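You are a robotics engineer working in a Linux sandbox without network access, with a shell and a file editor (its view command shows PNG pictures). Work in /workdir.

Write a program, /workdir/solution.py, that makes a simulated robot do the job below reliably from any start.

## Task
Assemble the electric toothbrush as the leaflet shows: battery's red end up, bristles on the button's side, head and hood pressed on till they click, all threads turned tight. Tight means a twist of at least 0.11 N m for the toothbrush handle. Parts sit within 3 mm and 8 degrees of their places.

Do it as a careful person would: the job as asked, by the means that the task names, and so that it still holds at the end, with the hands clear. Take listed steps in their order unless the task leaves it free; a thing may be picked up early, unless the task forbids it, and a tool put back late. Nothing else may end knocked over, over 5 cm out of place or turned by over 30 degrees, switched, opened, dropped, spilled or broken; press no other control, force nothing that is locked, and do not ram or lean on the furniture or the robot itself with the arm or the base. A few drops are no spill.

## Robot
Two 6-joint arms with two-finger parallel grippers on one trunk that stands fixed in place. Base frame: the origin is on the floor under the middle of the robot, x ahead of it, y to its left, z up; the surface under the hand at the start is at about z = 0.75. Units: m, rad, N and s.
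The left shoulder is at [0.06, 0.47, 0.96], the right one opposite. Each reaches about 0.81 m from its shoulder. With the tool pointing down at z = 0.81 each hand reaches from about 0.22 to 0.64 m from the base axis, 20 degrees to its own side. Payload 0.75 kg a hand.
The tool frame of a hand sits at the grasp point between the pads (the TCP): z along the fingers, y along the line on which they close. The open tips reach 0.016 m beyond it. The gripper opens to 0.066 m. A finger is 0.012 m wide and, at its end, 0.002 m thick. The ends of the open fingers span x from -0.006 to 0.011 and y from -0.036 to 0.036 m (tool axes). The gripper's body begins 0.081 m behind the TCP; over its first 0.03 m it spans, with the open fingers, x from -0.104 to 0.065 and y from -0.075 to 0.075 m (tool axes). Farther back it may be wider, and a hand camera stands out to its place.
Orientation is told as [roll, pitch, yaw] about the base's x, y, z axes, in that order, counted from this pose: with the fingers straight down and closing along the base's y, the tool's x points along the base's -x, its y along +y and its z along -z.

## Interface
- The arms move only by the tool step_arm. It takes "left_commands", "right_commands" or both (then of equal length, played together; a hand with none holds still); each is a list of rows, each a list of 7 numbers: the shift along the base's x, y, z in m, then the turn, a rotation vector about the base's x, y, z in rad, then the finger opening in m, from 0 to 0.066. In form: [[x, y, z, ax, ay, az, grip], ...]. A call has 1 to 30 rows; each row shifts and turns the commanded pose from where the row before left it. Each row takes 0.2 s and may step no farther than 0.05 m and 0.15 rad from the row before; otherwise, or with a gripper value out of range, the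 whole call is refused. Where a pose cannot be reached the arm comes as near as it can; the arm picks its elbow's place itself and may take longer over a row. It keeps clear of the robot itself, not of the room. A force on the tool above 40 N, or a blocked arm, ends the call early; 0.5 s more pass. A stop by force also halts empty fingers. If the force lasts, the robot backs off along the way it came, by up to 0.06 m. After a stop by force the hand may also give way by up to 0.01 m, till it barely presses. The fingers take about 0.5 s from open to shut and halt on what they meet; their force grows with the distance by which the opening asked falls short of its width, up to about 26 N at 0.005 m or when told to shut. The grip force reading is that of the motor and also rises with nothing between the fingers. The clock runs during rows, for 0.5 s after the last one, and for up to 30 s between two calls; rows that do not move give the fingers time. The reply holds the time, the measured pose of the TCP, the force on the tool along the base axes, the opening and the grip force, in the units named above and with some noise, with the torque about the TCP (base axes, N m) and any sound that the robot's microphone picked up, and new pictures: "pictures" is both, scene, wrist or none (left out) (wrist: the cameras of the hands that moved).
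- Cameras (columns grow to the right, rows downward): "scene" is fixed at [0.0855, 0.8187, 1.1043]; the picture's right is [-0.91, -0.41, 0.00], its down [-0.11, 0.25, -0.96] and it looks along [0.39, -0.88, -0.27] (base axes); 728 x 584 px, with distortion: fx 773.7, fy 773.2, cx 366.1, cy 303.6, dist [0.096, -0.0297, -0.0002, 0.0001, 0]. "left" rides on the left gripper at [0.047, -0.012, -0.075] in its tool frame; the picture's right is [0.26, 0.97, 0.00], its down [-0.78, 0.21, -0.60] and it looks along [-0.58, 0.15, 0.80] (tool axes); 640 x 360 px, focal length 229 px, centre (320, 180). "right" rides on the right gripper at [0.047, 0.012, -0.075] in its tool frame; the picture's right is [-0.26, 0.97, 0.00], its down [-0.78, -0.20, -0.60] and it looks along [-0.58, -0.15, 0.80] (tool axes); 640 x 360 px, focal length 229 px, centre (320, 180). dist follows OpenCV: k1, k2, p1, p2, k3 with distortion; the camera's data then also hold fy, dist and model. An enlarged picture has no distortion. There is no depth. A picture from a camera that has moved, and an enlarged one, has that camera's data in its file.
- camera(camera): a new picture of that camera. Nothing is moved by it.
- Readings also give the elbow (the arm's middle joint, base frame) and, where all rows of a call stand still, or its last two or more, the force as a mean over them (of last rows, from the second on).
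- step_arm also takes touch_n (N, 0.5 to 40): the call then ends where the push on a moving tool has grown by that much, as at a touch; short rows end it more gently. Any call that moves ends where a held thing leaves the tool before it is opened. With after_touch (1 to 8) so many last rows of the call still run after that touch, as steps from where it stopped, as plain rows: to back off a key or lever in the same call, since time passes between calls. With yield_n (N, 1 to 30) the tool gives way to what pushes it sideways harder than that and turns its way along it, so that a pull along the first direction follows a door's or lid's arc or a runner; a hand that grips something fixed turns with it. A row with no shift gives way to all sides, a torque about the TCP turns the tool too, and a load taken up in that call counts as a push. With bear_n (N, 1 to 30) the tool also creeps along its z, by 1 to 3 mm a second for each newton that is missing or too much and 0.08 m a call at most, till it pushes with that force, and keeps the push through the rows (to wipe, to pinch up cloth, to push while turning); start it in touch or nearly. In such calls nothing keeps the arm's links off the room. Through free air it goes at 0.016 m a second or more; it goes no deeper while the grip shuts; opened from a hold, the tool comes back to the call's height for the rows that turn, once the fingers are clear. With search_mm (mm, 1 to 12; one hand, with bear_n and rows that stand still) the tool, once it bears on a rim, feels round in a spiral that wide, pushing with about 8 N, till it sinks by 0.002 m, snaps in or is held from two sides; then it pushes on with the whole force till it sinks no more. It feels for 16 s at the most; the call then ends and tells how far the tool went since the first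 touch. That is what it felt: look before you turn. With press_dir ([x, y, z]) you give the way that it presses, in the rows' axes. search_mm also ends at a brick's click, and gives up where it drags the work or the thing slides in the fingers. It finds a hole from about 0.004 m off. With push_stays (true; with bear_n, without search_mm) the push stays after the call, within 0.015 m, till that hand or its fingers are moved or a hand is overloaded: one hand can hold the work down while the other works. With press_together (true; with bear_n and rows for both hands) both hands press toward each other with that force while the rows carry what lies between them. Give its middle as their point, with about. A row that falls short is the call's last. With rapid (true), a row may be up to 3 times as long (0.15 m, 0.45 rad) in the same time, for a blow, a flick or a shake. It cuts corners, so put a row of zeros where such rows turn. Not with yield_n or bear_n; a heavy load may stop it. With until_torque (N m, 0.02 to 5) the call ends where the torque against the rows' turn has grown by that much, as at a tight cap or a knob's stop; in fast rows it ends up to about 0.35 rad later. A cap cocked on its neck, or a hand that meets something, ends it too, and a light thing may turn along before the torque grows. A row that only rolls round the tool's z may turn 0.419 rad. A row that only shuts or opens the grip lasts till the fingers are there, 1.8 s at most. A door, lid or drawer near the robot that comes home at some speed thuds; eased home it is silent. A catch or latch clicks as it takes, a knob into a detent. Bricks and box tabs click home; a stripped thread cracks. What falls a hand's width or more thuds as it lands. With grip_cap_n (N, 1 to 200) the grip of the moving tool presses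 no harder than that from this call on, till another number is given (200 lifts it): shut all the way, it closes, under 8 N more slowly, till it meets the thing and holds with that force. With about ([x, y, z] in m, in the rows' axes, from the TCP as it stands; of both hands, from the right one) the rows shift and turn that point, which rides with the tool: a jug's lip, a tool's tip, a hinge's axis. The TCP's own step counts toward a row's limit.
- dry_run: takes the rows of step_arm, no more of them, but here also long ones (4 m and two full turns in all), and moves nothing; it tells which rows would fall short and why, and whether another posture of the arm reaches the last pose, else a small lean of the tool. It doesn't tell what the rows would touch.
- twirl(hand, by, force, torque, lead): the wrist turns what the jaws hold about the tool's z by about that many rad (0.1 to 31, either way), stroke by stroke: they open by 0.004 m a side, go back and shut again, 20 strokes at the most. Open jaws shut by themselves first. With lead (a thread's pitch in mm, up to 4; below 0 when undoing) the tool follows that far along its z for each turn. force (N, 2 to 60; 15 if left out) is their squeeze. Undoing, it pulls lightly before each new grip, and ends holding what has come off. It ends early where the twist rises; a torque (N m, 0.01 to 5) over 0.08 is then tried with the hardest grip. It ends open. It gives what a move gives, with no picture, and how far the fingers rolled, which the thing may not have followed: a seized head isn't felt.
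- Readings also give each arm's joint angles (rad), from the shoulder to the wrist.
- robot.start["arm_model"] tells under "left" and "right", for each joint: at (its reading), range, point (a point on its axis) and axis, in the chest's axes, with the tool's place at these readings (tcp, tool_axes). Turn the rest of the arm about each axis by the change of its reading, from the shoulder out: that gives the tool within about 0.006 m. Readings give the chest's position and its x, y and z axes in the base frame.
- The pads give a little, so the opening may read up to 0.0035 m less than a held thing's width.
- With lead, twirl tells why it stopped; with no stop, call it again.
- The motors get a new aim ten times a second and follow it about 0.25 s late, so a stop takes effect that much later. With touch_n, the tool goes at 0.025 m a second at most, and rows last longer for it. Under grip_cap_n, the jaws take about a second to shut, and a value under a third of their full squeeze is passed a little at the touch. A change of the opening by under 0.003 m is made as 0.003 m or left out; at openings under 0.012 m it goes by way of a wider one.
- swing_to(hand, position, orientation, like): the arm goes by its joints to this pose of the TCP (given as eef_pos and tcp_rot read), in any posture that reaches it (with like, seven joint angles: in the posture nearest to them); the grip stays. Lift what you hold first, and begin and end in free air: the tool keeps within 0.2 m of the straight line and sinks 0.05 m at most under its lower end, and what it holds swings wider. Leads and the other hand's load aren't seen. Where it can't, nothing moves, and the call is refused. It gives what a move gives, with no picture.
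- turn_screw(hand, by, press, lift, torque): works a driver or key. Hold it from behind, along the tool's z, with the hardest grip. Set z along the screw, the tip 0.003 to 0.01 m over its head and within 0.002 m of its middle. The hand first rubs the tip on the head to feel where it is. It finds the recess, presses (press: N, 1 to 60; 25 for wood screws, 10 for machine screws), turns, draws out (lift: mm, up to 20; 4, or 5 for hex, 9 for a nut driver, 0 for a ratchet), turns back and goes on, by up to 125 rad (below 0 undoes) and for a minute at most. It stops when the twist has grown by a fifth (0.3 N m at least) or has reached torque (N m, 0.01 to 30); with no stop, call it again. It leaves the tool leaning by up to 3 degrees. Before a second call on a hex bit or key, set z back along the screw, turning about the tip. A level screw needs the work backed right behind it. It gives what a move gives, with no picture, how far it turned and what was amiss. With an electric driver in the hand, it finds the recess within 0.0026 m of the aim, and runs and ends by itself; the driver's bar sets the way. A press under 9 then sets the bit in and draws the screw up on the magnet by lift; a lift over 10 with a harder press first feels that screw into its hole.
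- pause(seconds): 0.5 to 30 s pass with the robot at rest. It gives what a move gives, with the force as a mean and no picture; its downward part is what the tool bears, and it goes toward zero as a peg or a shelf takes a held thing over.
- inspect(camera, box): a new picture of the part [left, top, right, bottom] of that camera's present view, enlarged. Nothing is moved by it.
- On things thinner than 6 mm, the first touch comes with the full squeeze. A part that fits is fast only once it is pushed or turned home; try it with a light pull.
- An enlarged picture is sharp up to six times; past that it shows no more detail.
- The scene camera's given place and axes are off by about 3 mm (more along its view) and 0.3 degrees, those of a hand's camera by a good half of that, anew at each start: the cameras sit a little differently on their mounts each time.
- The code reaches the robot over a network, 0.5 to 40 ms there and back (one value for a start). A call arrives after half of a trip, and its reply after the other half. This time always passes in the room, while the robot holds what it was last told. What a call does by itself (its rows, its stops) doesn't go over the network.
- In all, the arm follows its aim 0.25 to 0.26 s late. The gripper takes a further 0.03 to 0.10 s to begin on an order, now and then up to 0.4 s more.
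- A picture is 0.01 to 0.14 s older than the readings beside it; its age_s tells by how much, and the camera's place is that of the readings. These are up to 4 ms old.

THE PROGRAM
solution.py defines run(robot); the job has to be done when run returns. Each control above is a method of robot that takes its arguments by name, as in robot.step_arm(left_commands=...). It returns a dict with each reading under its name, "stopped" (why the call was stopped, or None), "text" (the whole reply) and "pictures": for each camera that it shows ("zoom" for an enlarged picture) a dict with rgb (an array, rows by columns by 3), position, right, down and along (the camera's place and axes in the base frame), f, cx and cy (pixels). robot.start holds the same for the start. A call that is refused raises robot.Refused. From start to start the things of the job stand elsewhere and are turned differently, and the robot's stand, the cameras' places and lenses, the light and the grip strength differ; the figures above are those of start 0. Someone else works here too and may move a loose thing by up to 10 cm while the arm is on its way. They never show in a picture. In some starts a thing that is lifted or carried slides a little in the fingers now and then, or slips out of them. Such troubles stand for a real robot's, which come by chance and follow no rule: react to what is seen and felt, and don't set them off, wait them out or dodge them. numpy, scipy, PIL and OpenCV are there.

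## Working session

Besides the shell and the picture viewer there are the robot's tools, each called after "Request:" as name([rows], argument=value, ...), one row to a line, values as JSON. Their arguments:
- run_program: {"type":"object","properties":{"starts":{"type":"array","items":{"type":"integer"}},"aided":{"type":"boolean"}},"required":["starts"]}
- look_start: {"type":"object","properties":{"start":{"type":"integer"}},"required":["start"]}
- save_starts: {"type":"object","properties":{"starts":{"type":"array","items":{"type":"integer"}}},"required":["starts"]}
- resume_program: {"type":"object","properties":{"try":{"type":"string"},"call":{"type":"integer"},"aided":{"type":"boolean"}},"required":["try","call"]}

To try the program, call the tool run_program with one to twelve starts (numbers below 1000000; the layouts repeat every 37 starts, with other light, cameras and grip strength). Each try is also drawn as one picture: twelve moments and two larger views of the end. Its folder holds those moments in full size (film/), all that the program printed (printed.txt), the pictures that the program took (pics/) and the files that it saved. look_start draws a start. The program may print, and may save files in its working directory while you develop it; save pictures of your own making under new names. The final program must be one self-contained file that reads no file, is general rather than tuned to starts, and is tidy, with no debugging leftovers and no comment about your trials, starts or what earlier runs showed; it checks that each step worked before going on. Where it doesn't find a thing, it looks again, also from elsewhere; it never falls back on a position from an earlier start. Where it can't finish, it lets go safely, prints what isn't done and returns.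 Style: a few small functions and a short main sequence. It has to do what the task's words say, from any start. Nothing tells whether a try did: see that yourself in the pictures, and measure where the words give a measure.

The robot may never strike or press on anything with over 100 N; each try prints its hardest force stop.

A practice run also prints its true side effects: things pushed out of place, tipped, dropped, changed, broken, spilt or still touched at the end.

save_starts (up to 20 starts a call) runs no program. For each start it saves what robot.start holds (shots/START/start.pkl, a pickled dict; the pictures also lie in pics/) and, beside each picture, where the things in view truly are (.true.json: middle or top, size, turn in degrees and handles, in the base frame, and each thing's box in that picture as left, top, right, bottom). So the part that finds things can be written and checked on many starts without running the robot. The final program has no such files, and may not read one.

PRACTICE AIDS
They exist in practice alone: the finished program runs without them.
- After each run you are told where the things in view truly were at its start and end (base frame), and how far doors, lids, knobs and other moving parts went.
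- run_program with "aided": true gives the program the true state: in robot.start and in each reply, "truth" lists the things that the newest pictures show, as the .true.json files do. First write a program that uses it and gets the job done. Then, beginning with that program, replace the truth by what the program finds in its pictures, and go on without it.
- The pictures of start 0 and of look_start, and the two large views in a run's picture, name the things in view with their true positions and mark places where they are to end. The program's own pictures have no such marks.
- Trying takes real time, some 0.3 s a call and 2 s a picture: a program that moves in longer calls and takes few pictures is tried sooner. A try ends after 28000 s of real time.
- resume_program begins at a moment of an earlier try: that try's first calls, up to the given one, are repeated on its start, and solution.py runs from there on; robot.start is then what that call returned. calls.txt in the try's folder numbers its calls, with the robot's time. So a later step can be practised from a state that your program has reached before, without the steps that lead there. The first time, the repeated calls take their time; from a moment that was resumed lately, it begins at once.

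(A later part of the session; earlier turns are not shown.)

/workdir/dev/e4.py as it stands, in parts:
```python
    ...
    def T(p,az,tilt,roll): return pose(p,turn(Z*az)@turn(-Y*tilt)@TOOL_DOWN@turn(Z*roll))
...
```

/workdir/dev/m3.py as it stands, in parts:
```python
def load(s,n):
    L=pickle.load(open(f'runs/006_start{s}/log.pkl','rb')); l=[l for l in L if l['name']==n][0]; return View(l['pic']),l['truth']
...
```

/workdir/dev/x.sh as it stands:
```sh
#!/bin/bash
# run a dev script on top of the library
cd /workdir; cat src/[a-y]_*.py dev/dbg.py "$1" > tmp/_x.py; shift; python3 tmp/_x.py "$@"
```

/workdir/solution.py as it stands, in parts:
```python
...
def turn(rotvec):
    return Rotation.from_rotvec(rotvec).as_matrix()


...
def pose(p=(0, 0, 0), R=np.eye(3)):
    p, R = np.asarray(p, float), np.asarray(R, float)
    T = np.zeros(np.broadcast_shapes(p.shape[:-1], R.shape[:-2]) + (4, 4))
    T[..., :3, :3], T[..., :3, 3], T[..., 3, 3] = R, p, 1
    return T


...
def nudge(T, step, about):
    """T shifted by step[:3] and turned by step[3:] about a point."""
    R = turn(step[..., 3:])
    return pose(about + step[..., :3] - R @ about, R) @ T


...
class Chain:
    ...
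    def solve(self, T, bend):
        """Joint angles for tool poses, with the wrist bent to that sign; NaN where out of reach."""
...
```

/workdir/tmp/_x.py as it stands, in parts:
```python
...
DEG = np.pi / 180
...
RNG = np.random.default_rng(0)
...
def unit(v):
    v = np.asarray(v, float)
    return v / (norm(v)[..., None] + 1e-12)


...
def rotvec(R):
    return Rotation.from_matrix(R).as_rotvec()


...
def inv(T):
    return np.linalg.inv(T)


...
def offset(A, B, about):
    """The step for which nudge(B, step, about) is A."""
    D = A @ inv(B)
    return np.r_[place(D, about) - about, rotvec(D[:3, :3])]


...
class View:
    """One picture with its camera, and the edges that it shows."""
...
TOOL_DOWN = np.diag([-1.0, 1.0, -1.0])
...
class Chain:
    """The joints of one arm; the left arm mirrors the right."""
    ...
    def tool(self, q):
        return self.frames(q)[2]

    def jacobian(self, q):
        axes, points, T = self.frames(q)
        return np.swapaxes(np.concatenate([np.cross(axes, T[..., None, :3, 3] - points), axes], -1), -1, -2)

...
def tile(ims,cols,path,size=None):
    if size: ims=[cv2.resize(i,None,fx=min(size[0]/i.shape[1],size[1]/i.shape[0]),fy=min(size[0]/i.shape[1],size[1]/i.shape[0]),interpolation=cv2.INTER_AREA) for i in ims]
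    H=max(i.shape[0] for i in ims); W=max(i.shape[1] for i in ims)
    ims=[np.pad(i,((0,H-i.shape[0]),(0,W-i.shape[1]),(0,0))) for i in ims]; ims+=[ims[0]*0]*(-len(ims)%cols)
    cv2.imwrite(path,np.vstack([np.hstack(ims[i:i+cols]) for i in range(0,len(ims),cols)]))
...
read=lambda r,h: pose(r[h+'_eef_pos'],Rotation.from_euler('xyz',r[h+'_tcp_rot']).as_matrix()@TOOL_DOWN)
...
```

```bash
cd /workdir; cat > dev/t.py <<'E'
LOG,PICS=pickle.load(open('runs/008_start0/log.pkl','rb'))
ims=[]
for i in (5,6,8,10):
    p=PICS[i]['pic']; im=np.clip((p['rgb'][:,:,::-1]/200.)**.5*255,0,255).astype('uint8').copy(); ims.append(im); print(PICS[i]['state']['left_finger_gap'])
tile(ims,2,'tmp/a.png')
ims=[np.clip((PICS[i]['pic']['rgb'][:,:,::-1]/200.)**.5*255,0,255).astype('uint8') for i in (7,9,11)]
for i in (7,9,11): p=PICS[i]['pic']; print(p['f'],p['cx'],p['cy'],{k:v for k,v in p.items() if k!='rgb'}.keys()); print(inv(read(PICS[i]['state'],'left'))@View(p).T)
tile(ims,2,'tmp/b.png')
print(inv(read(PICS[6]['state'],'left'))@View(PICS[6]['pic']).T)
# stiffness regression
C=Chain([.06,.47,.96],-1); E=[];Tq=[]
for tag,h,cmd,r in LOG:
    if h!='left' or tag not in('pause',): continue
    q=np.array(r['left_joint angles'])[[0,1,3,4,5,6]]
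    tau=C.jacobian(q).T@np.r_[r['left_force'],r['left_moment']]
    E.append(cmd-q);Tq.append(tau)
    print(((cmd-q)*1e3).round(1),tau.round(2))
print(LOG[-1][3])
E
dev/x.sh dev/t.py
```

```text
0.0659
0.04
0.02
0.0
917.2 320.0 400.0 dict_keys(['position', 'right', 'down', 'along', 'f', 'cx', 'cy', 'age_s'])
[[ 0.255 -0.775 -0.578  0.048]
 [ 0.967  0.205  0.152 -0.013]
 [ 0.    -0.598  0.802 -0.075]
 [ 0.     0.     0.     1.   ]]
917.2 320.0 400.0 dict_keys(['position', 'right', 'down', 'along', 'f', 'cx', 'cy', 'age_s'])
[[ 0.255 -0.775 -0.578  0.048]
 [ 0.967  0.205  0.152 -0.013]
 [ 0.    -0.598  0.802 -0.075]
 [ 0.     0.     0.     1.   ]]
917.2 320.0 400.0 dict_keys(['position', 'right', 'down', 'along', 'f', 'cx', 'cy', 'age_s'])
[[ 0.255 -0.776 -0.577  0.048]
 [ 0.967  0.204  0.152 -0.013]
 [-0.    -0.596  0.803 -0.075]
 [ 0.     0.     0.     1.   ]]
[[ 0.255 -0.775 -0.578  0.048]
 [ 0.967  0.205  0.152 -0.013]
 [ 0.    -0.598  0.802 -0.075]
 [ 0.     0.     0.     1.   ]]
[-1.6 -9.3 -7.2  3.  -2.9 -3. ] [ 0.36 -0.04  0.04  0.16  0.17 -0.  ]
[-1.6 -9.3 -7.2  3.  -0.9 -3. ] [-0.19 -0.33 -0.07 -0.13  0.23 -0.03]
[-1.6 -9.3 -7.2  3.  -0.9 -3. ] [-0.09 -0.09  0.19 -0.05  0.3  -0.03]
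[  0.4  -4.3 -12.2   1.    4.1   1. ] [-0.13  0.29  1.91 -0.11  1.19 -0.05]
[  2.4  -6.3 -11.2   1.    2.1   6. ] [-0.36  0.63  2.79 -0.29  1.43 -0.05]
[  1.4  -7.3 -11.2   3.    2.1  -0. ] [-0.02  0.25  2.31 -0.13  1.26 -0.07]
[  0.4  -2.3 -16.2   6.    7.1  -0. ] [ 0.09  0.28  2.24 -0.08  1.29 -0.05]
[  0.4  -4.3 -14.2   1.    5.1   1. ] [-0.06  0.27  2.5  -0.16  1.51 -0.05]
[  2.4  -6.3 -12.2   1.    1.1   4. ] [ 0.24  0.29  2.81 -0.01  1.62 -0.05]
[  0.4 -13.3  -4.2  -3.   -3.9   1. ] [ 0.19 -0.43  0.08  0.1   0.34  0.  ]
[ -1.6 -20.3   1.8   0.   -6.9  -4. ] [ 0.22 -0.14 -1.86  0.2  -1.02  0.05]
[ -3.6 -27.3  -0.2  -2.   -2.9  -0. ] [ 0.1  -0.21 -2.66  0.15 -1.5   0.03]
[ -2.6 -30.3   1.8  -4.   -6.9  -1. ] [-0.02  0.45 -2.58  0.14 -1.76  0.07]
[ -0.6 -30.3  -2.2  -3.    1.1   3. ] [ 0.1   0.82 -1.96  0.14 -1.82  0.04]
[ -1.6 -34.3   2.8  -7.   -3.9  -0. ] [ 0.13  0.38 -2.65  0.21 -2.02  0.07]
[ -3.6 -30.3  -0.2   1.   -7.9  -0. ] [ 0.06  0.11 -2.79  0.18 -1.74  0.1 ]
[  0.4 -30.3  -0.2  -3.   -5.9   3. ] [ 0.11  0.45 -2.54 -0.01 -1.69  0.  ]
[ -1.6 -28.3  -2.2  -2.   -1.9  -0. ] [-0.03  0.22 -2.51  0.05 -1.66  0.02]
[  0.4 -21.3  -9.2  -1.    3.1   3. ] [ 0.19  0.73 -1.02 -0.04 -1.09 -0.06]
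[  2.4 -14.3 -12.2   3.    1.1  -1. ] [ 0.16  1.19  2.2   0.02  0.9  -0.03]
[  0.4  -7.3 -11.2   0.   -2.9   2. ] [-0.21  0.11  1.61 -0.    1.18  0.02]
[  0.4  -4.3 -12.2  -3.    2.1   6. ] [-0.    0.45  2.6  -0.05  1.37  0.02]
[  2.4  -2.3 -16.2   3.    6.1  -3. ] [-0.18  0.48  2.5  -0.03  1.31  0.01]
[ 1.4 -5.  -9.4 -3.  -7.   4. ] [ 0.45 -0.3   1.77  0.19  1.46 -0.  ]
[ 1.4 -4.7 -8.2 -3.  -4.5  4. ] [-0.01 -0.36  1.37  0.03  1.21 -0.  ]
[ 1.4 -5.2 -7.2 -3.  -5.9  4. ] [-0.05 -1.11  0.36  0.05  0.79  0.04]
[ 1.4 -4.6 -6.6 -3.  -5.2  4. ] [ 0.03 -0.47  1.02  0.05  1.01  0.01]
[  1.4   4.1  -6.2  -3.  -14.3   4. ] [-0.17 -4.84  0.23  0.03  1.86  0.04]
[  1.4  15.   -6.1  -3.  -25.3   4. ] [ 0.02 -8.14  0.19 -0.01  3.05 -0.01]
[  1.4  26.   -6.2  -2.  -34.2   4. ] [  0.68 -11.45   0.42   0.24   4.42  -0.02]
[ -0.6  37.1  -6.6  -2.  -44.9  -0. ] [ 0.29 -0.31  0.26  0.13  0.2   0.01]
[ -0.6  48.4  -7.3  -2.  -53.5  -0. ] [ 0.46 -2.74 -0.25  0.22  0.88  0.04]
[ -0.6  59.8  -8.3  -2.  -63.9  -0. ] [ 0.36 -6.4  -1.03  0.16  1.7   0.03]
{'stopped': None, 'time_s': 88.6, 'left_eef_pos': [0.3911, 0.1608, 0.8933], 'left_tcp_rot': [0.005, 0.016, -0.646], 'left_force': [-7.5, 6.5, -0.3], 'left_moment': [-0.09, -0.24, -0.03], 'left_finger_gap': 0.0, 'left_grasp_force': 0.0, 'left_joint angles': [0.752, 0.431, 0.0, 1.534, -0.003, 1.196, 0.108], 'left_elbow': [0.1911, 0.347, 1.2081], 'right_eef_pos': [0.3866, -0.3687, 1.1158], 'right_tcp_rot': [0.068, -0.215, -0.009], 'right_force': [1.9, 1.0, 0.7], 'right_moment': [-0.03, 0.07, -0.01], 'right_finger_gap': 0.0659, 'right_grasp_force': 0.0, 'right_joint angles': [0.3, -0.194, 0.0, 1.614, 0.0, 1.496, 0.302], 'right_elbow': [0.061, -0.4699, 1.2661], 'chest position': [0.0, -0.0002, 0.9599], 'chest axes': [[1.0, 0.0, 0.0], [0.0, 1.0, 0.0],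 [0.0, 0.0, 1.0]], 'stops so far': '1, the hardest at 44 N'}
```

View /workdir/tmp/a.png

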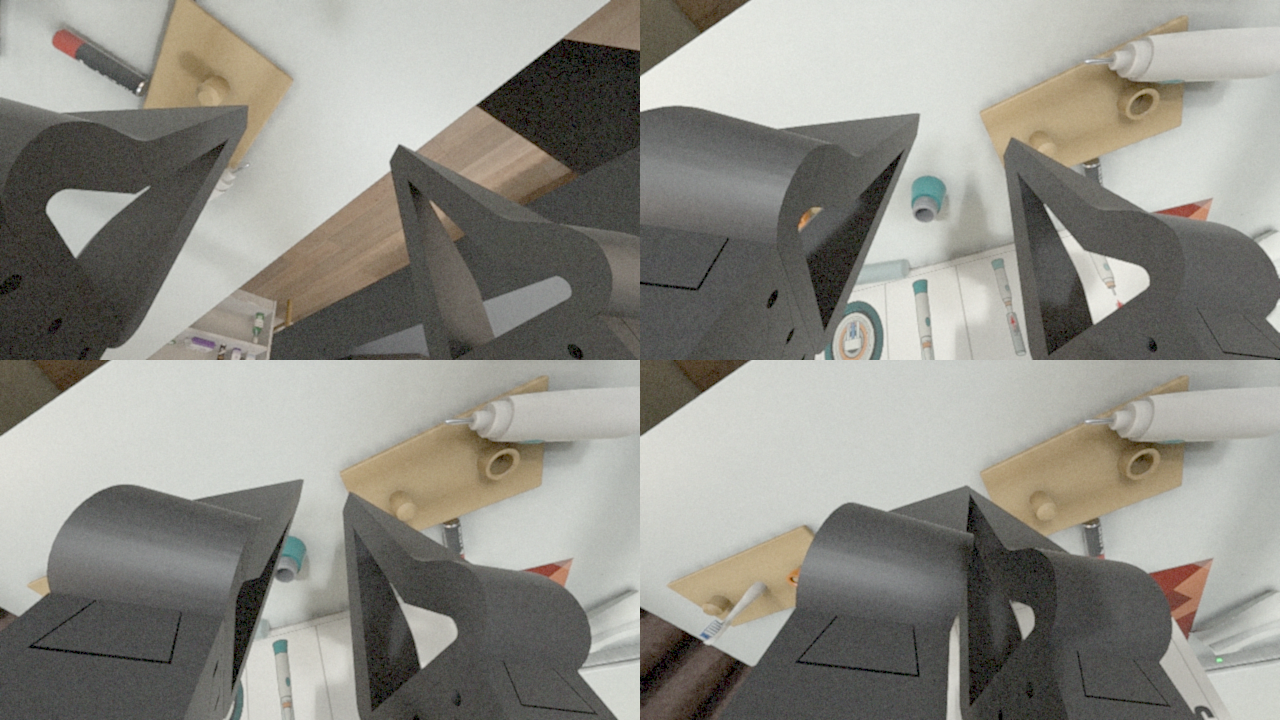

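View /workdir/tmp/b.png

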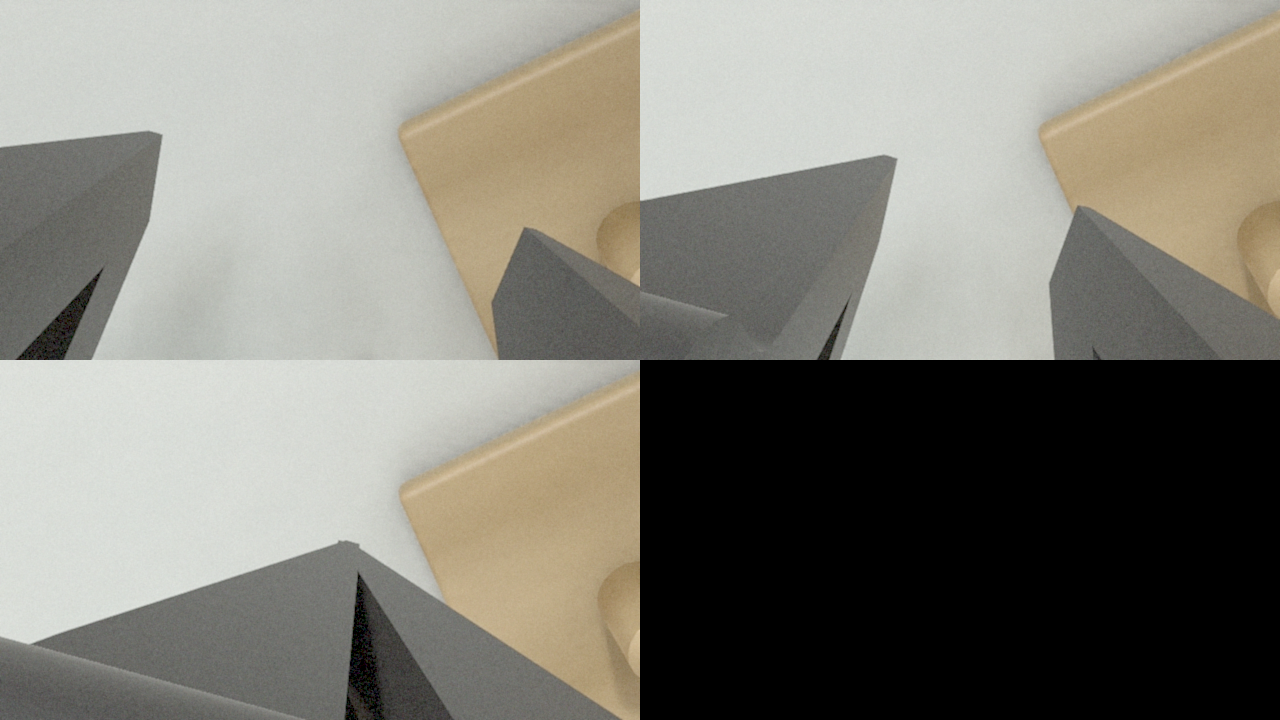

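```bash
cd /workdir; sed -n 28,36p runs/008_start0/calls.txt | cut -c1-260; cat > dev/t.py <<'E'
LOG,PICS=pickle.load(open('runs/008_start0/log.pkl','rb'))
C=Chain([.06,.47,.96],-1); prev=None
for tag,h,cmd,r in LOG:
    if h!='left' or tag not in('small','swsmall'): continue
    q=np.array(r['left_joint angles'])[[0,1,3,4,5,6]]
    T=read(r,'left'); Tc=C.tool(cmd)
    if prev is not None: print(tag,((q-prev[0])*1e3).round(0),(offset(T,prev[1],prev[1][:3,3])*1e3).round(1),(offset(Tc,prev[2],prev[2][:3,3])*1e3).round(1), Rotation.from_matrix(Tc[:3,:3]@TOOL_DOWN).as_euler('xyz').round(4), r['left_tcp_rot'])
    prev=q,T,Tc
E
dev/x.sh dev/t.py
```

```text
28 21.6 s step_arm
29 22.7 s pause
30 23.4 s step_arm
31 24.4 s pause
32 25.2 s step_arm
33 26.2 s pause
34 27.0 s step_arm
35 28.0 s pause
36 28.8 s step_arm
small [ 0.  9. -9.  4.  5. -2.] [ 0.4 -0.8 -1.6  4.   7.   2. ] [-0.3 -1.7 -1.2  0.3  6.   3.1] [-0.007  0.01  -0.64 ] [-0.005, 0.025, -0.642]
small [ 3.  8. -7.  2.  7.  9.] [-0.6 -2.  -1.5  2.   6.   7.1] [-0.3 -1.7 -1.2  0.4  6.   3.1] [-0.01   0.015 -0.637] [-0.007, 0.031, -0.635]
small [ 3.  2. -3.  0.  0.  3.] [-0.6 -1.4 -0.4 -0.   0.  -0. ] [-0.3 -1.7 -1.2  0.4  6.   3.1] [-0.013  0.02  -0.634] [-0.007, 0.031, -0.635]
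small [ 2.  9. -7.  3.  7.  0.] [-0.2 -1.7 -1.3  1.7  7.4  0.1] [-0.3 -1.7 -1.2  0.4  6.1  3.1] [-0.017  0.025 -0.631] [-0.01, 0.038, -0.635]
small [  0.   9. -11.  11.   9.   2.] [-0.4 -1.7 -1.2 -0.3 11.4  5.3] [-0.3 -1.7 -1.2  0.4  6.1  3. ] [-0.02   0.03  -0.628] [-0.017, 0.047, -0.63]
small [0. 0. 0. 0. 0. 0.] [ 0.2 -0.2  0.1 -2.  -1.   0. ] [ 0.3  1.7  1.2 -0.4 -6.1 -3. ] [-0.017  0.025 -0.631] [-0.018, 0.045, -0.63]
small [ 0.  0.  0. -7. -2.  2.] [ 0.8  0.9 -0.5  5.4 -2.7 -2.3] [ 0.3  1.7  1.2 -0.4 -6.1 -3.1] [-0.013  0.02  -0.634] [-0.012, 0.046, -0.632]
small [ 0.  0.  9. -2. -9. -7.] [-1.   1.  -1.7 -1.2 -1.6 -7. ] [ 0.3  1.7  1.2 -0.4 -6.  -3.1] [-0.01   0.015 -0.637] [-0.012, 0.044, -0.639]
small [-3. -4.  5. -2. -1. -2.] [ 0.   2.3 -0.7  2.2 -0.4 -0.1] [ 0.3  1.7  1.2 -0.4 -6.  -3.1] [-0.007  0.01  -0.64 ] [-0.01, 0.045, -0.639]
small [ -2.  -7.  11.  -5. -13.  -7.] [ 0.6  1.9  0.8 -2.4 -8.2 -7.1] [ 0.3  1.7  1.2 -0.3 -6.  -3.1] [-0.003  0.005 -0.643] [-0.007, 0.037, -0.646]
small [-3. -3.  2.  0.  0.  0.] [ 0.9  0.4  0.8 -0.8 -4.4  1.9] [ 0.3  1.7  1.2 -0.3 -6.  -3.1] [ 0.     0.    -0.646] [-0.005, 0.033, -0.644]
small [  0. -11.   8. -12.  -1.  -3.] [-0.2  3.   2.1  6.  -7.  -9.3] [ 0.3  1.7  1.1 -0.3 -6.  -3.1] [ 0.003 -0.005 -0.649] [0.004, 0.031, -0.653]
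small [-6. -7.  9.  0. -7. -6.] [ 0.   2.3  0.8 -3.8 -3.4 -2. ] [ 0.2  1.7  1.1 -0.3 -6.  -3.2] [ 0.007 -0.01  -0.653] [0.003, 0.026, -0.655]
small [ 0. -9.  7. -5. -9.  0.] [  0.6   0.9   1.6  -1.3 -11.6  -1.1] [ 0.2  1.7  1.1 -0.3 -6.  -3.2] [ 0.01  -0.015 -0.656] [0.009, 0.016, -0.656]
small [0. 0. 2. 1. 0. 0.] [-0.3 -0.2  0.1 -1.6  1.2 -1. ] [-0.2 -1.7 -1.1  0.3  6.   3.2] [ 0.007 -0.01  -0.653] [0.007, 0.016, -0.657]
small [ 0.  0. -2.  2.  7.  7.] [-0.8  0.3  0.7  1.4  5.2  9. ] [-0.2 -1.7 -1.1  0.3  6.   3.2] [ 0.003 -0.005 -0.649] [0.005, 0.021, -0.648]
small [ 4.  0. -2.  0.  0.  4.] [-0.4 -1.8  0.4 -1.2 -1.6 -0. ] [-0.3 -1.7 -1.1  0.3  6.   3.1] [ 0.     0.    -0.646] [0.005, 0.019, -0.648]
small [ 2.  0. -8.  7.  9. -2.] [ 0.  -1.6  1.7 -2.8  4.6  3.1] [-0.3 -1.7 -1.2  0.3  6.   3.1] [-0.003  0.005 -0.643] [0.0, 0.021, -0.645]
small [ 0.  9. -7.  5.  1.  9.] [ 0.6 -2.4 -1.7 -1.8  2.6  8.1] [-0.3 -1.7 -1.2  0.3  6.   3.1] [-0.007  0.01  -0.64 ] [-0.003, 0.022, -0.637]
swsmall [  3.   9. -11.   4.   9.   0.] [-0.2 -1.5 -1.1  1.5  8.8  0.1] [-0.3 -1.7 -1.2  0.4  6.   3.1] [-0.01   0.015 -0.637] [-0.007, 0.03, -0.637]
swsmall [ 2.  9. -9.  1.  7.  1.] [-0.3 -1.9 -1.2  2.6  6.8  0.1] [-0.3 -1.7 -1.2  0.4  6.   3.1] [-0.013  0.02  -0.634] [-0.009, 0.037, -0.637]
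swsmall [ 0.  3. -3.  9.  0.  4.] [-0.4 -1.1 -0.8 -4.5  5.8  7.3] [-0.3 -1.7 -1.2  0.4  6.1  3.1] [-0.017  0.025 -0.631] [-0.016, 0.039, -0.63]
```

```bash
cd /workdir; cat > dev/e5.py <<'E'
import pickle
def run(robot):
    np.set_printoptions(precision=1,suppress=True,linewidth=200)
    C=Chain([.06,.47,.96],-1); h='left'
    read=lambda r: pose(r[h+'_eef_pos'],Rotation.from_euler('xyz',r[h+'_tcp_rot']).as_matrix()@TOOL_DOWN)
    Q=lambda r: np.array(r['left_joint angles'])[[0,1,3,4,5,6]]
    T=pose([.38,.2,.92],turn(Z*-.64)@turn(-Y*.3)@TOOL_DOWN); q=C.solve(T,1)
    r=robot.swing_to(hand=h,position=T[:3,3].tolist(),orientation=Rotation.from_matrix(T[:3,:3]@TOOL_DOWN).as_euler('xyz').tolist(),like=np.insert(q,2,0).tolist())
    log=[]
    for name,step,n in (('z',[0,0,0,0,0,.0015],24),('y',[0,0,0,0,.0015,0],24),('x',[0,0,0,.0015,0,0],24),('t',[0,0,-.0002,0,0,0],40)):
        out=[]
        for i in range(n):
            r=robot.step_arm(left_commands=[[*step,.066]]); T=nudge(T,np.array(step),T[:3,3])
            log.append((T.copy(),{k:v for k,v in r.items() if k not in('pictures',)}))
            out.append(r['left_tcp_rot']['xyz'.index(name)]*1e3 if name!='t' else r['left_eef_pos'][2]*1e3)
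        print(name,np.array(out))
    print(r['text'])
    pickle.dump(log,open('log.pkl','wb'))
E
cat src/[a-y]_*.py dev/e5.py > solution.py
```

```text
(no output)
```

Request:
run_program(starts=[1])

```text
start 1: the program ran to its end; ended at 81 s after 113 calls; force stops 0; side effects: none; picture: runs/009_start1/film.png
truly, at the start (base frame, m): toothbrush foot middle [0.377, 0.065, 0.768], turned -92.0 degrees; toothbrush battery middle [0.395, 0.348, 0.757], turned 178.0 degrees; colour ring middle [0.322, -0.068, 0.77], turned -72.0 degrees; toothbrush handle middle [0.421, 0.268, 0.769], turned -79.0 degrees; brush head middle [0.34, -0.126, 0.79], turned -72.0 degrees; toothbrush hood middle [0.378, -0.111, 0.77], turned 88.0 degrees; brush head board middle [0.34, -0.125, 0.762], turned -72.0 degrees; battery board middle [0.37, 0.25, 0.767], turned -90.0 degrees; toothbrush leaflet middle [0.565, 0.09, 0.883], turned -90.0 degrees; hand soap pump middle [0.726, -0.086, 0.937], slid to -0.0 (shut 0.0, open 0.013); hand soap bottle collar middle [0.734, -0.093, 0.836], turned -132.0 degrees
truly, at the end (base frame, m): toothbrush foot middle [0.377, 0.065, 0.768], turned -92.0 degrees; toothbrush battery middle [0.395, 0.348, 0.757], turned 178.0 degrees; colour ring middle [0.322, -0.068, 0.77], turned -72.0 degrees; toothbrush handle middle [0.421, 0.268, 0.769], turned -79.0 degrees; brush head middle [0.34, -0.126, 0.79], turned -72.0 degrees; toothbrush hood middle [0.378, -0.111, 0.77], turned 88.0 degrees; battery board middle [0.37, 0.25, 0.767], turned -90.0 degrees; toothbrush leaflet middle [0.565, 0.09, 0.883], turned -90.0 degrees; brush head board middle [0.34, -0.125, 0.762], turned -72.0 degrees; crumpled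 tissue middle [0.622, 0.419, 0.757], its own corners [[0.555, 0.432, 0.76], [0.608, 0.355, 0.758], [0.688, 0.399, 0.756], [0.653, 0.486, 0.755]], 74% lying open; hand soap pump middle [0.726, -0.086, 0.937], slid to -0.0 (shut 0.0, open 0.013); hand soap bottle collar middle [0.734, -0.093, 0.836], turned -132.0 degrees; cooling lotion bottle middle [0.734, 0.0, 0.788], turned -82.0 degrees
truly, parts that move: hand soap pump slides from 0 (shut) to 13 (open) mm: -0 at the start, -0 to -0 on the way, -0 at the end
z [-644. -644. -639. -639. -639. -639. -632. -632. -632. -632. -625. -625. -625. -625. -616. -616. -616. -607. -609. -609. -609. -609. -609. -600.]
y [-274. -274. -274. -274. -265. -265. -265. -265. -265. -265. -257. -257. -257. -257. -258. -258. -253. -255. -255. -255. -255. -255. -255. -255.]
x [-14. -14. -12. -12. -12. -12. -12. -13. -13.  -6.  -3.  -3.  -3.  -3.  -3.  -3.   4.   4.   4.   4.   4.   4.  12.  12.]
t [914.2 914.3 914.3 914.3 914.3 914.3 914.1 914.1 913.8 913.7 913.6 913.3 913.2 913.2 913.2 913.1 912.8 912.8 912.7 912.7 912.4 912.2 911.9 911.2 911.1 911.  910.9 910.8 910.7 910.7 910.6 910.4 910.
 909.9 909.8 909.6 909.5 909.3 909.1 909. ]
time_s: 80.6
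left_eef_pos: [0.3784, 0.2013, 0.909]
left_tcp_rot: [0.012, -0.238, -0.606]
left_force: [0.6, -0.2, 4.2]
left_moment: [0.14, 0.23, -0.01]
left_finger_gap: 0.066
left_grasp_force: 0.0
left_joint angles: [0.719, 0.161, 0.0, 1.909, -0.052, 0.838, 0.145]
left_elbow: [0.1399, 0.4, 1.2469]
right_eef_pos: [0.3614, -0.2087, 1.0546]
right_tcp_rot: [-0.009, 0.014, 0.003]
right_force: [-0.4, -0.2, 0.0]
right_moment: [0.03, 0.0, 0.0]
right_finger_gap: 0.066
right_grasp_force: 0.0
right_joint angles: [0.714, 0.145, 0.0, 1.405, 0.002, 1.607, 0.71]
right_elbow: [0.137, -0.4029, 1.248]
left joints allow a turn about the tool's z of: [3.142, -2.793]
chest position: [-0.0001, 0.0001, 0.9599]
chest axes: [[1.0, 0.0, 0.0], [0.0, 1.0, 0.0], [0.0, 0.0, 1.0]]
```

```bash
cd /workdir; cat > dev/t.py <<'E'
log=pickle.load(open('runs/009_start1/log.pkl','rb'))
eul=lambda R: Rotation.from_matrix(R@TOOL_DOWN).as_euler('xyz')
def orth(M): u,_,v=np.linalg.svd(M); return u@v
meas=np.array([r['left_tcp_rot'] for T,r in log[:72]]); cmd=np.array([eul(T[:3,:3]) for T,r in log[:72]])
import matplotlib; matplotlib.use('Agg'); import matplotlib.pyplot as plt
f,a=plt.subplots(3,1,figsize=(13,9))
for k in range(3):
    a[k].plot(cmd[:,k]-cmd[0,k],'k'); a[k].plot(meas[:,k]-meas[0,k],'r.-')
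    m=np.array([eul(orth(T[:3,:3].round(2))) for T,r in log[:72]]); a[k].plot(m[:,k]-m[0,k],'b')
    m=np.array([Rotation.from_matrix(T[:3,:3]).as_rotvec().round(2) for T,r in log[:72]]); m=np.array([eul(turn(x)) for x in m]); a[k].plot(m[:,k]-m[0,k],'g')
plt.savefig('tmp/a.png',dpi=80)
E
dev/x.sh dev/t.py 2>&1 | tail -3
```

```text
    import matplotlib; matplotlib.use('Agg'); import matplotlib.pyplot as plt
    ^^^^^^^^^^^^^^^^^
ModuleNotFoundError: No module named 'matplotlib'
```

```bash
cd /workdir; cat > dev/t.py <<'E'
log=pickle.load(open('runs/009_start1/log.pkl','rb'))
eul=lambda R: Rotation.from_matrix(R@TOOL_DOWN).as_euler('xyz')
def orth(M): u,_,v=np.linalg.svd(M); return u@v
meas=np.array([r['left_tcp_rot'] for T,r in log[:72]]); Rs=[T[:3,:3] for T,r in log[:72]]
ch=lambda m:[i for i in range(1,72) if np.abs(m[i]-m[i-1]).max()>1.5e-3]
print('meas',ch(meas))
for n,f in dict(rpy=lambda R:eul(R).round(2),mat=lambda R:eul(orth(R.round(2))),quat=lambda R:eul(Rotation.from_quat(Rotation.from_matrix(R).as_quat().round(2)).as_matrix()),rv=lambda R:rotvec(R).round(2),rv2=lambda R:rotvec(R@TOOL_DOWN).round(2),col=lambda R:R[:,[0,2]].round(2).ravel(),col2=lambda R:R[:,[1,2]].round(2).ravel()).items(): print(n,ch(np.array([f(R) for R in Rs])))
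for i in range(0,72): 
    if i==0 or i in ch(meas): print(i,(meas[i]*1e3),(eul(Rs[i])*1e3).round(1),(eul(orth(Rs[i].round(2)))*1e3).round(1),log[i][1]['left_eef_pos'],log[i][1]['left_joint angles'])
E
dev/x.sh dev/t.py
```

```text
meas [2, 6, 7, 10, 14, 17, 18, 23, 28, 32, 34, 40, 41, 49, 50, 55, 57, 58, 64, 66, 68, 70]
rpy [3, 9, 16, 23, 28, 29, 36, 40, 44, 52, 54, 60, 66, 68, 69]
mat [1, 3, 4, 10, 13, 14, 18, 21, 22, 24, 29, 32, 36, 41, 43, 44, 49, 50, 52, 54, 56, 60, 62, 63, 68, 70]
quat [8, 18, 22, 26, 33, 34, 51, 54, 66, 68]
rv [1, 2, 6, 10, 11, 15, 20, 25, 32, 33, 39, 46, 50, 52, 57, 62, 66, 67]
rv2 [4, 6, 13, 20, 27, 33, 34, 41, 50, 52, 59, 66]
col [4, 10, 13, 21, 22, 24, 29, 32, 36, 41, 43, 44, 49, 50, 54, 56, 62, 63, 70]
col2 [1, 3, 4, 10, 14, 18, 29, 36, 41, 43, 49, 52, 54, 56, 60, 63, 68, 70]
0 [   0. -269. -644.] [   0.  -300.  -638.5] [  -0.9 -303.2 -640.4] [0.3772, 0.2005, 0.9082] [0.714, 0.145, 0.0, 1.941, -0.026, 0.789, 0.086]
2 [   0. -271. -639.] [  -0.  -300.  -635.5] [  -0.9 -303.2 -636.4] [0.3772, 0.2007, 0.9084] [0.714, 0.143, 0.0, 1.941, -0.028, 0.789, 0.091]
6 [  -2. -271. -632.] [  -0.  -300.  -629.5] [   1.8 -301.2 -629.2] [0.3773, 0.2009, 0.9086] [0.714, 0.143, 0.0, 1.941, -0.03, 0.791, 0.098]
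7 [   0. -271. -632.] [  -0. -300. -628.] [   1.8 -301.2 -629.2] [0.3773, 0.201, 0.9088] [0.714, 0.143, 0.0, 1.941, -0.03, 0.791, 0.098]
10 [  -2. -270. -625.] [  -0.  -300.  -623.5] [   0.9 -300.1 -622. ] [0.3773, 0.2011, 0.909] [0.714, 0.141, 0.0, 1.941, -0.03, 0.791, 0.105]
14 [  -3. -270. -616.] [  -0.  -300.  -617.5] [  -0.3 -300.9 -614.9] [0.3774, 0.2014, 0.9092] [0.714, 0.141, 0.0, 1.941, -0.031, 0.791, 0.115]
17 [   3. -272. -607.] [  -0. -300. -613.] [  -0.3 -300.9 -614.9] [0.3778, 0.2019, 0.9094] [0.716, 0.14, 0.0, 1.943, -0.047, 0.791, 0.136]
18 [   5. -272. -609.] [  -0.  -300.  -611.5] [  -0.3 -300.9 -610.8] [0.3781, 0.2021, 0.9098] [0.716, 0.14, 0.0, 1.943, -0.047, 0.791, 0.136]
23 [   5. -274. -600.] [  -0. -300. -604.] [  -2.5 -300.5 -603.5] [0.3782, 0.2021, 0.9102] [0.717, 0.14, 0.0, 1.943, -0.052, 0.791, 0.15]
28 [   0. -265. -601.] [  -4.5 -293.8 -602.7] [  -2.4 -295.8 -603.5] [0.3761, 0.2023, 0.9097] [0.717, 0.14, 0.0, 1.943, -0.042, 0.799, 0.14]
32 [  -9. -265. -601.] [  -8.  -288.9 -601.7] [ -10.5 -287.  -602. ] [0.3758, 0.2014, 0.9101] [0.716, 0.138, 0.0, 1.941, -0.031, 0.799, 0.131]
34 [  -7. -257. -602.] [  -9.8 -286.4 -601.2] [ -10.5 -287.  -602. ] [0.3752, 0.2032, 0.9099] [0.714, 0.138, 0.0, 1.941, -0.03, 0.808, 0.127]
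40 [ -14. -253. -602.] [ -15.1 -279.  -599.7] [ -13.3 -283.1 -602.1] [0.3753, 0.2033, 0.9111] [0.709, 0.138, 0.0, 1.936, -0.017, 0.817, 0.113]
41 [ -14. -255. -602.] [ -15.9 -277.7 -599.5] [ -18.5 -278.3 -600.6] [0.3758, 0.2027, 0.9117] [0.709, 0.138, 0.0, 1.934, -0.017, 0.817, 0.113]
49 [ -14. -257. -602.] [ -18.6 -268.6 -598.7] [ -18.  -270.4 -597.8] [0.3764, 0.2024, 0.9124] [0.709, 0.138, 0.0, 1.93, -0.017, 0.819, 0.113]
50 [ -12. -248. -602.] [ -17.4 -267.8 -599.1] [ -18.  -265.6 -597.8] [0.3768, 0.2025, 0.9142] [0.709, 0.14, 0.0, 1.92, -0.017, 0.834, 0.113]
55 [ -13. -250. -602.] [ -10.9 -263.5 -600.7] [ -11.6 -263.6 -603.5] [0.3771, 0.2022, 0.9143] [0.709, 0.14, 0.0, 1.918, -0.017, 0.834, 0.113]
57 [  -6. -242. -605.] [  -8.4 -261.8 -601.4] [  -7.5 -260.8 -603.5] [0.3769, 0.2042, 0.9141] [0.709, 0.141, 0.0, 1.918, -0.028, 0.843, 0.117]
58 [  -3. -243. -604.] [  -7.1 -261.  -601.7] [  -7.5 -260.8 -603.5] [0.3769, 0.2041, 0.9141] [0.709, 0.141, 0.0, 1.918, -0.028, 0.843, 0.119]
64 [   4. -236. -606.] [   0.6 -255.9 -603.7] [   1.8 -253.3 -604.9] [0.3762, 0.204, 0.9133] [0.714, 0.145, 0.0, 1.915, -0.038, 0.85, 0.131]
66 [   4. -239. -606.] [   3.1 -254.2 -604.3] [   1.8 -253.3 -604.9] [0.3772, 0.2031, 0.914] [0.714, 0.145, 0.0, 1.911, -0.038, 0.85, 0.131]
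68 [   4. -232. -604.] [   5.7 -252.5 -605. ] [   7.  -253.3 -606.2] [0.3767, 0.2036, 0.9139] [0.714, 0.147, 0.0, 1.909, -0.038, 0.859, 0.131]
70 [  12. -234. -606.] [   8.2 -250.8 -605.6] [  11.1 -250.5 -606.1] [0.3767, 0.2032, 0.9141] [0.719, 0.147, 0.0, 1.908, -0.051, 0.859, 0.141]
```

```bash
cd /workdir; cat > dev/t.py <<'E'
log=pickle.load(open('runs/009_start1/log.pkl','rb')); C=Chain([.06,.47,.96],-1)
for i,(T,r) in enumerate(log):
    if 40<i<72 or i>100 or (i>72 and i%2): continue
    q=np.array(r['left_joint angles'])[[0,1,3,4,5,6]]; c=C.solve(T,1)
    print(i,((c-q)*1e3).round(1),(C.jacobian(q).T@np.r_[r['left_force'],r['left_moment']]).round(2),q)
E
dev/x.sh dev/t.py
```

```text
0 [ -2.9 -26.6  -2.8  -4.3  -3.1   4.8] [ 0.11  1.29 -0.56 -0.05 -0.96 -0.05] [ 0.714  0.145  1.941 -0.026  0.789  0.086]
1 [ -2.7 -24.6  -2.8  -5.   -3.    6.9] [ 0.25  0.88 -0.92 -0.01 -1.03 -0.04] [ 0.714  0.143  1.941 -0.026  0.789  0.086]
2 [ -2.4 -24.6  -2.8  -3.7  -3.    4.1] [ 0.04  0.76 -1.05  0.07 -1.07  0.04] [ 0.714  0.143  1.941 -0.028  0.789  0.091]
3 [ -2.2 -24.5  -2.8  -4.5  -2.9   6.3] [-0.11  0.88 -0.7   0.05 -0.83  0.05] [ 0.714  0.143  1.941 -0.028  0.789  0.091]
4 [ -1.9 -24.5  -2.9  -5.2  -2.9   8.5] [ 0.04  0.54 -1.17  0.09 -1.02  0.04] [ 0.714  0.143  1.941 -0.028  0.789  0.091]
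5 [ -1.7 -24.5  -2.9  -5.9  -2.8  10.7] [ 0.32  0.58 -1.02  0.15 -0.96  0.01] [ 0.714  0.143  1.941 -0.028  0.789  0.091]
6 [ -1.5 -24.5  -2.9  -4.6  -4.7   5.8] [ 0.02  0.26 -1.43  0.08 -1.1   0.06] [ 0.714  0.143  1.941 -0.03   0.791  0.098]
7 [ -1.2 -24.4  -3.   -5.4  -4.7   8. ] [-0.5   0.82 -0.81 -0.13 -0.88  0.02] [ 0.714  0.143  1.941 -0.03   0.791  0.098]
8 [ -1.  -24.4  -3.   -6.1  -4.6  10.2] [-0.03  0.66 -1.04  0.09 -0.95  0.07] [ 0.714  0.143  1.941 -0.03   0.791  0.098]
9 [ -0.7 -22.4  -3.   -6.8  -4.6  12.4] [ 0.23  0.82 -1.07  0.16 -1.05  0.04] [ 0.714  0.141  1.941 -0.03   0.791  0.098]
10 [ -0.5 -22.4  -3.   -7.5  -4.5   7.5] [ 0.07  0.44 -0.94  0.06 -0.84  0.02] [ 0.714  0.141  1.941 -0.03   0.791  0.105]
11 [ -0.2 -22.4  -3.1  -8.3  -4.4   9.7] [-0.11  0.68 -0.83 -0.03 -0.84 -0.  ] [ 0.714  0.141  1.941 -0.03   0.791  0.105]
12 [  0.  -22.3  -3.1  -9.   -4.4  11.9] [ 0.17  0.78 -0.87  0.14 -0.91  0.04] [ 0.714  0.141  1.941 -0.03   0.791  0.105]
13 [  0.3 -22.3  -3.1  -9.7  -4.3  14.1] [ 0.02  0.68 -0.92  0.04 -0.89  0.03] [ 0.714  0.141  1.941 -0.03   0.791  0.105]
14 [  0.5 -22.3  -3.2  -9.4  -4.2   6.3] [-0.26  0.8  -0.67 -0.02 -0.83  0.04] [ 0.714  0.141  1.941 -0.031  0.791  0.115]
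15 [  0.8 -22.3  -3.2 -10.2  -4.1   8.4] [-0.1   0.63 -1.11  0.06 -1.04  0.07] [ 0.714  0.141  1.941 -0.031  0.791  0.115]
16 [  1.  -22.2  -3.2 -10.9  -4.1  10.6] [-0.2   0.39 -1.1  -0.01 -0.97  0.02] [ 0.714  0.141  1.941 -0.031  0.791  0.115]
17 [ -0.8 -21.2  -5.3   4.4  -4.   -8.2] [-0.07  0.05 -1.43  0.03 -0.86  0.05] [ 0.716  0.14   1.943 -0.047  0.791  0.136]
18 [ -0.5 -21.2  -5.3   3.7  -3.9  -6. ] [-0.46  0.41 -1.17 -0.08 -0.8   0.04] [ 0.716  0.14   1.943 -0.047  0.791  0.136]
19 [ -0.3 -21.1  -5.4   5.   -3.8  -3.9] [-0.24  0.57 -1.03 -0.05 -0.84  0.02] [ 0.716  0.14   1.943 -0.049  0.791  0.136]
20 [ -1.  -21.1  -5.4   4.2  -3.8  -1.7] [ 0.35  0.49  0.08  0.19 -0.19  0.02] [ 0.717  0.14   1.943 -0.049  0.791  0.136]
21 [ -0.8 -21.1  -5.4   3.5  -3.7   0.5] [-0.16  0.81  0.05  0.03 -0.31  0.04] [ 0.717  0.14   1.943 -0.049  0.791  0.136]
22 [ -0.5 -21.1  -5.5   2.8  -3.6   2.7] [ 0.17  0.76  0.15  0.13 -0.26  0.04] [ 0.717  0.14   1.943 -0.049  0.791  0.136]
23 [ -0.3 -21.   -5.5   5.1  -3.5  -9.2] [-0.29  0.57 -0.08 -0.04 -0.27  0.04] [ 0.717  0.14   1.943 -0.052  0.791  0.15 ]
24 [ -0.8 -20.5  -4.5   6.7  -2.  -10.6] [ 0.16  0.7  -0.18  0.12 -0.4   0.03] [ 0.717  0.14   1.941 -0.052  0.791  0.15 ]
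25 [ -1.3 -20.   -5.5   8.3  -0.4 -12. ] [-0.16  0.23 -1.38  0.02 -0.94  0.07] [ 0.717  0.14   1.941 -0.052  0.791  0.15 ]
26 [ -1.9 -19.5  -8.5   9.9   1.1 -13.3] [ 0.24  0.82 -0.73  0.11 -0.73  0.04] [ 0.717  0.14   1.943 -0.052  0.791  0.15 ]
27 [ -2.4 -18.9  -9.4  11.5   2.7 -14.7] [-0.12  0.59 -0.99  0.03 -0.81  0.05] [ 0.717  0.14   1.943 -0.052  0.791  0.15 ]
28 [ -2.9 -18.4 -10.4   3.1  -3.8  -6.1] [-0.37  0.81  0.91 -0.01  0.33  0.06] [ 0.717  0.14   1.943 -0.042  0.799  0.14 ]
29 [ -3.4 -17.9  -9.4   4.7  -2.2  -7.5] [-0.1   0.69  0.89  0.08  0.38  0.07] [ 0.717  0.14   1.941 -0.042  0.799  0.14 ]
30 [ -3.9 -15.4 -10.4   6.3  -0.7  -8.8] [-0.39  1.19  1.15 -0.07  0.21  0.02] [ 0.717  0.138  1.941 -0.042  0.799  0.14 ]
31 [ -4.5 -14.8 -11.4   7.8   0.9 -10.2] [-0.2   0.92  1.08  0.03  0.38  0.05] [ 0.717  0.138  1.941 -0.042  0.799  0.14 ]
32 [ -4.  -14.3 -12.4  -1.6   2.4  -2.5] [ 0.28  0.96 -0.12  0.03 -0.39 -0.01] [ 0.716  0.138  1.941 -0.031  0.799  0.131]
33 [ -4.5 -13.8 -13.3  -0.    4.   -3.9] [ 0.12  0.21 -0.67 -0.07 -0.47 -0.08] [ 0.716  0.138  1.941 -0.031  0.799  0.131]
34 [ -3.  -13.2 -14.3   0.5  -3.4  -1.2] [-0.25  1.48  2.43 -0.12  0.8  -0.05] [ 0.714  0.138  1.941 -0.03   0.808  0.127]
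35 [ -3.5 -12.7 -15.3   2.1  -1.9  -2.5] [-0.3   1.29  1.81 -0.14  0.52 -0.03] [ 0.714  0.138  1.941 -0.03   0.808  0.127]
36 [ -4.  -12.2 -14.3   3.6  -0.3  -3.8] [ 0.55  1.59  2.06  0.12  0.6  -0.05] [ 0.714  0.138  1.939 -0.03   0.808  0.127]
37 [ -4.6 -11.6 -15.3   5.1   1.2  -5.2] [-0.22  0.7   1.29 -0.09  0.43  0.  ] [ 0.714  0.138  1.939 -0.03   0.808  0.127]
38 [ -5.1 -11.1 -16.3   6.7   2.8  -6.5] [-0.15  0.72  1.54 -0.15  0.6  -0.07] [ 0.714  0.138  1.939 -0.03   0.808  0.127]
39 [ -5.6 -10.5 -17.2   8.2   4.4  -7.8] [-0.24  0.78  1.1  -0.1   0.31 -0.01] [ 0.714  0.138  1.939 -0.03   0.808  0.127]
40 [ -1.1 -10.  -15.2  -3.3  -3.1   4.9] [-0.02  0.54  2.36 -0.08  1.1  -0.04] [ 0.709  0.138  1.936 -0.017  0.817  0.113]
72 [ -0.4  -3.1 -12.    1.7  -2.    0.5] [-0.16  0.9   3.08  0.09  1.52  0.04] [ 0.719  0.147  1.906 -0.051  0.859  0.141]
74 [ -0.4  -2.5 -11.3   1.7  -3.3   0.6] [0.08 0.08 1.04 0.11 0.73 0.04] [ 0.719  0.147  1.906 -0.051  0.859  0.141]
76 [ -0.4  -2.  -10.6   1.6  -4.6   0.7] [ 0.09 -0.45  0.77  0.1   0.75  0.02] [ 0.719  0.147  1.906 -0.051  0.859  0.141]
78 [ -0.4  -2.4 -10.    1.5  -3.8   0.8] [ 0.2  -0.46  0.77  0.11  0.83 -0.  ] [ 0.719  0.148  1.906 -0.051  0.857  0.141]
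80 [-0.4 -1.8 -9.3  1.5 -5.1  0.9] [0.02 0.05 1.2  0.08 0.93 0.03] [ 0.719  0.148  1.906 -0.051  0.857  0.141]
82 [-0.4 -3.2 -8.6  1.4 -6.4  1. ] [-0.23 -0.57  0.64 -0.    0.78  0.05] [ 0.719  0.15   1.906 -0.051  0.857  0.141]
84 [-0.4 -2.6 -8.   1.4 -5.6  1. ] [-0.19 -0.62  0.71  0.03  0.85  0.04] [ 0.719  0.15   1.906 -0.051  0.855  0.141]
86 [-0.4 -3.9 -7.3  1.3 -6.9  1.1] [-0.33 -0.35  0.74 -0.05  0.79  0.06] [ 0.719  0.152  1.906 -0.051  0.855  0.141]
88 [-0.4 -3.3 -6.6  1.3 -6.2  1.2] [-0.24 -0.85  0.7  -0.    0.96  0.03] [ 0.719  0.152  1.906 -0.051  0.853  0.141]
90 [-0.4 -4.7 -4.   1.2 -7.4  1.3] [ 0.16 -0.13  1.13  0.13  0.92  0.03] [ 0.719  0.154  1.904 -0.051  0.853  0.141]
92 [-0.4 -4.1 -5.3  1.2 -5.7  1.4] [-0.33 -0.93  0.1  -0.07  0.58  0.04] [ 0.719  0.154  1.906 -0.051  0.85   0.141]
94 [-0.4 -4.5 -4.7  1.1 -5.  -0.5] [-0.11 -0.9  -0.29  0.04  0.33  0.04] [ 0.719  0.155  1.906 -0.051  0.848  0.143]
96 [-0.4 -5.9 -4.   1.  -4.2 -0.5] [-0.   -1.18 -1.26  0.06 -0.24  0.05] [ 0.719  0.157  1.906 -0.051  0.846  0.143]
98 [-0.4 -5.3 -3.4  1.  -4.5 -0.4] [-0.23 -1.54 -1.92 -0.06 -0.46  0.01] [ 0.719  0.157  1.906 -0.051  0.845  0.143]
100 [-0.4 -4.7 -4.7  0.9 -5.8 -0.3] [-0.3  -0.7  -0.4  -0.05  0.03  0.01] [ 0.719  0.157  1.908 -0.051  0.845  0.143]
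```

```bash
cd /workdir; cat > dev/t.py <<'E'
log=pickle.load(open('runs/009_start1/log.pkl','rb'))
eul=lambda R: Rotation.from_matrix(R@TOOL_DOWN).as_euler('xyz')
Rm=Rotation.from_matrix(np.array([read(r,'left')[:3,:3] for T,r in log[:72]])); Rc=Rotation.from_matrix(np.array([T[:3,:3] for T,r in log[:72]]))
dm=(Rm[1:]*Rm[:-1].inv()).as_rotvec()
D=Rotation.from_matrix(TOOL_DOWN)
def mat(R,s,cols=None):
    M=np.round(R.as_matrix()/s)*s
    if cols:
        a,b=cols; A=unit(M[...,a]); B=unit(M[...,b]-A*(M[...,b]*A).sum(-1,keepdims=True)); M=M.copy(); c=3-a-b; M[...,a]=A;M[...,b]=B; M[...,c]=np.cross(M[...,(c+1)%3],M[...,(c+2)%3])
    u,_,v=np.linalg.svd(M); return Rotation.from_matrix(u@v)
reps={'rv':lambda R,s:Rotation.from_rotvec(np.round(R.as_rotvec()/s)*s),'rvD':lambda R,s:Rotation.from_rotvec(np.round((R*D).as_rotvec()/s)*s)*D,
 'quat':lambda R,s:Rotation.from_quat(np.round(R.as_quat()/s*2)*s/2),'mat':mat,'zy':lambda R,s:mat(R,s,(2,1)),'zx':lambda R,s:mat(R,s,(2,0))}
for seq in ('xyz','XYZ','zyz','ZYZ','zxy','yxz'): reps[seq]=lambda R,s,seq=seq:Rotation.from_euler(seq,np.round((R*D).as_euler(seq)/s)*s)*D
for n,f in reps.items():
  for s in (.01,.5*DEG):
    best=[]
    for k in range(1500):
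        o=RNG.uniform(-1,1,3)*.007*(k>0); R=f(Rc*Rotation.from_rotvec(o),s); d=(R[1:]*R[:-1].inv()).as_rotvec()
        best.append((np.sqrt(((d-dm)**2).mean())*1e3,*(o*1e3)))
    print(n,round(s,4),round(best[0][0],2),np.array(min(best)).round(2))
print(np.sqrt((dm**2).mean())*1e3)
E
dev/x.sh dev/t.py 2>&1 | grep -v Warn
```

```text
rv 0.01 3.15 [ 2.76 -5.66 -5.28 -6.56]
rv 0.0087 3.18 [ 2.42  2.33  6.38 -0.79]
rvD 0.01 3.07 [ 2.37  6.24 -2.43 -5.67]
rvD 0.0087 3.18 [ 2.29 -1.3   2.22  6.78]
quat 0.01 3.35 [ 2.55 -3.87 -4.83 -6.88]
quat 0.0087 3.13 [ 2.26  4.79 -6.28  0.37]
mat 0.01 2.76 [ 2.27 -2.26 -4.56 -0.73]
mat 0.0087 2.56 [ 2.16 -1.74 -2.63  5.69]
zy 0.01 3.09 [2.43 1.73 1.91 6.56]
zy 0.0087 2.77 [ 2.25 -1.93 -3.06 -4.42]
zx 0.01 3.22 [2.44 1.79 0.82 1.78]
zx 0.0087 2.63 [ 2.37  3.07  4.21 -6.2 ]
xyz 0.01 3.26 [ 2.83 -2.56  1.95  0.84]
xyz 0.0087 3.13 [2.58 5.95 4.59 1.97]
XYZ 0.01 3.36 [ 2.37 -5.71 -2.51 -0.43]
XYZ 0.0087 3.31 [ 2.2   1.66 -2.26  5.34]
zyz 0.01 4.83 [ 2.88  3.7  -2.38  6.72]
zyz 0.0087 3.6 [2.78 5.67 3.87 6.42]
ZYZ 0.01 4.83 [ 2.79  0.69  2.72 -2.6 ]
ZYZ 0.0087 3.6 [ 2.67  5.81 -0.65 -1.38]
zxy 0.01 2.97 [ 2.39 -1.04 -1.31  3.26]
zxy 0.0087 3.14 [ 2.36 -4.34 -5.25 -2.78]
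yxz 0.01 3.3 [ 2.81  6.41 -2.37 -1.41]
yxz 0.0087 3.19 [ 2.52  5.16 -6.64  0.39]
2.394039984138961
```

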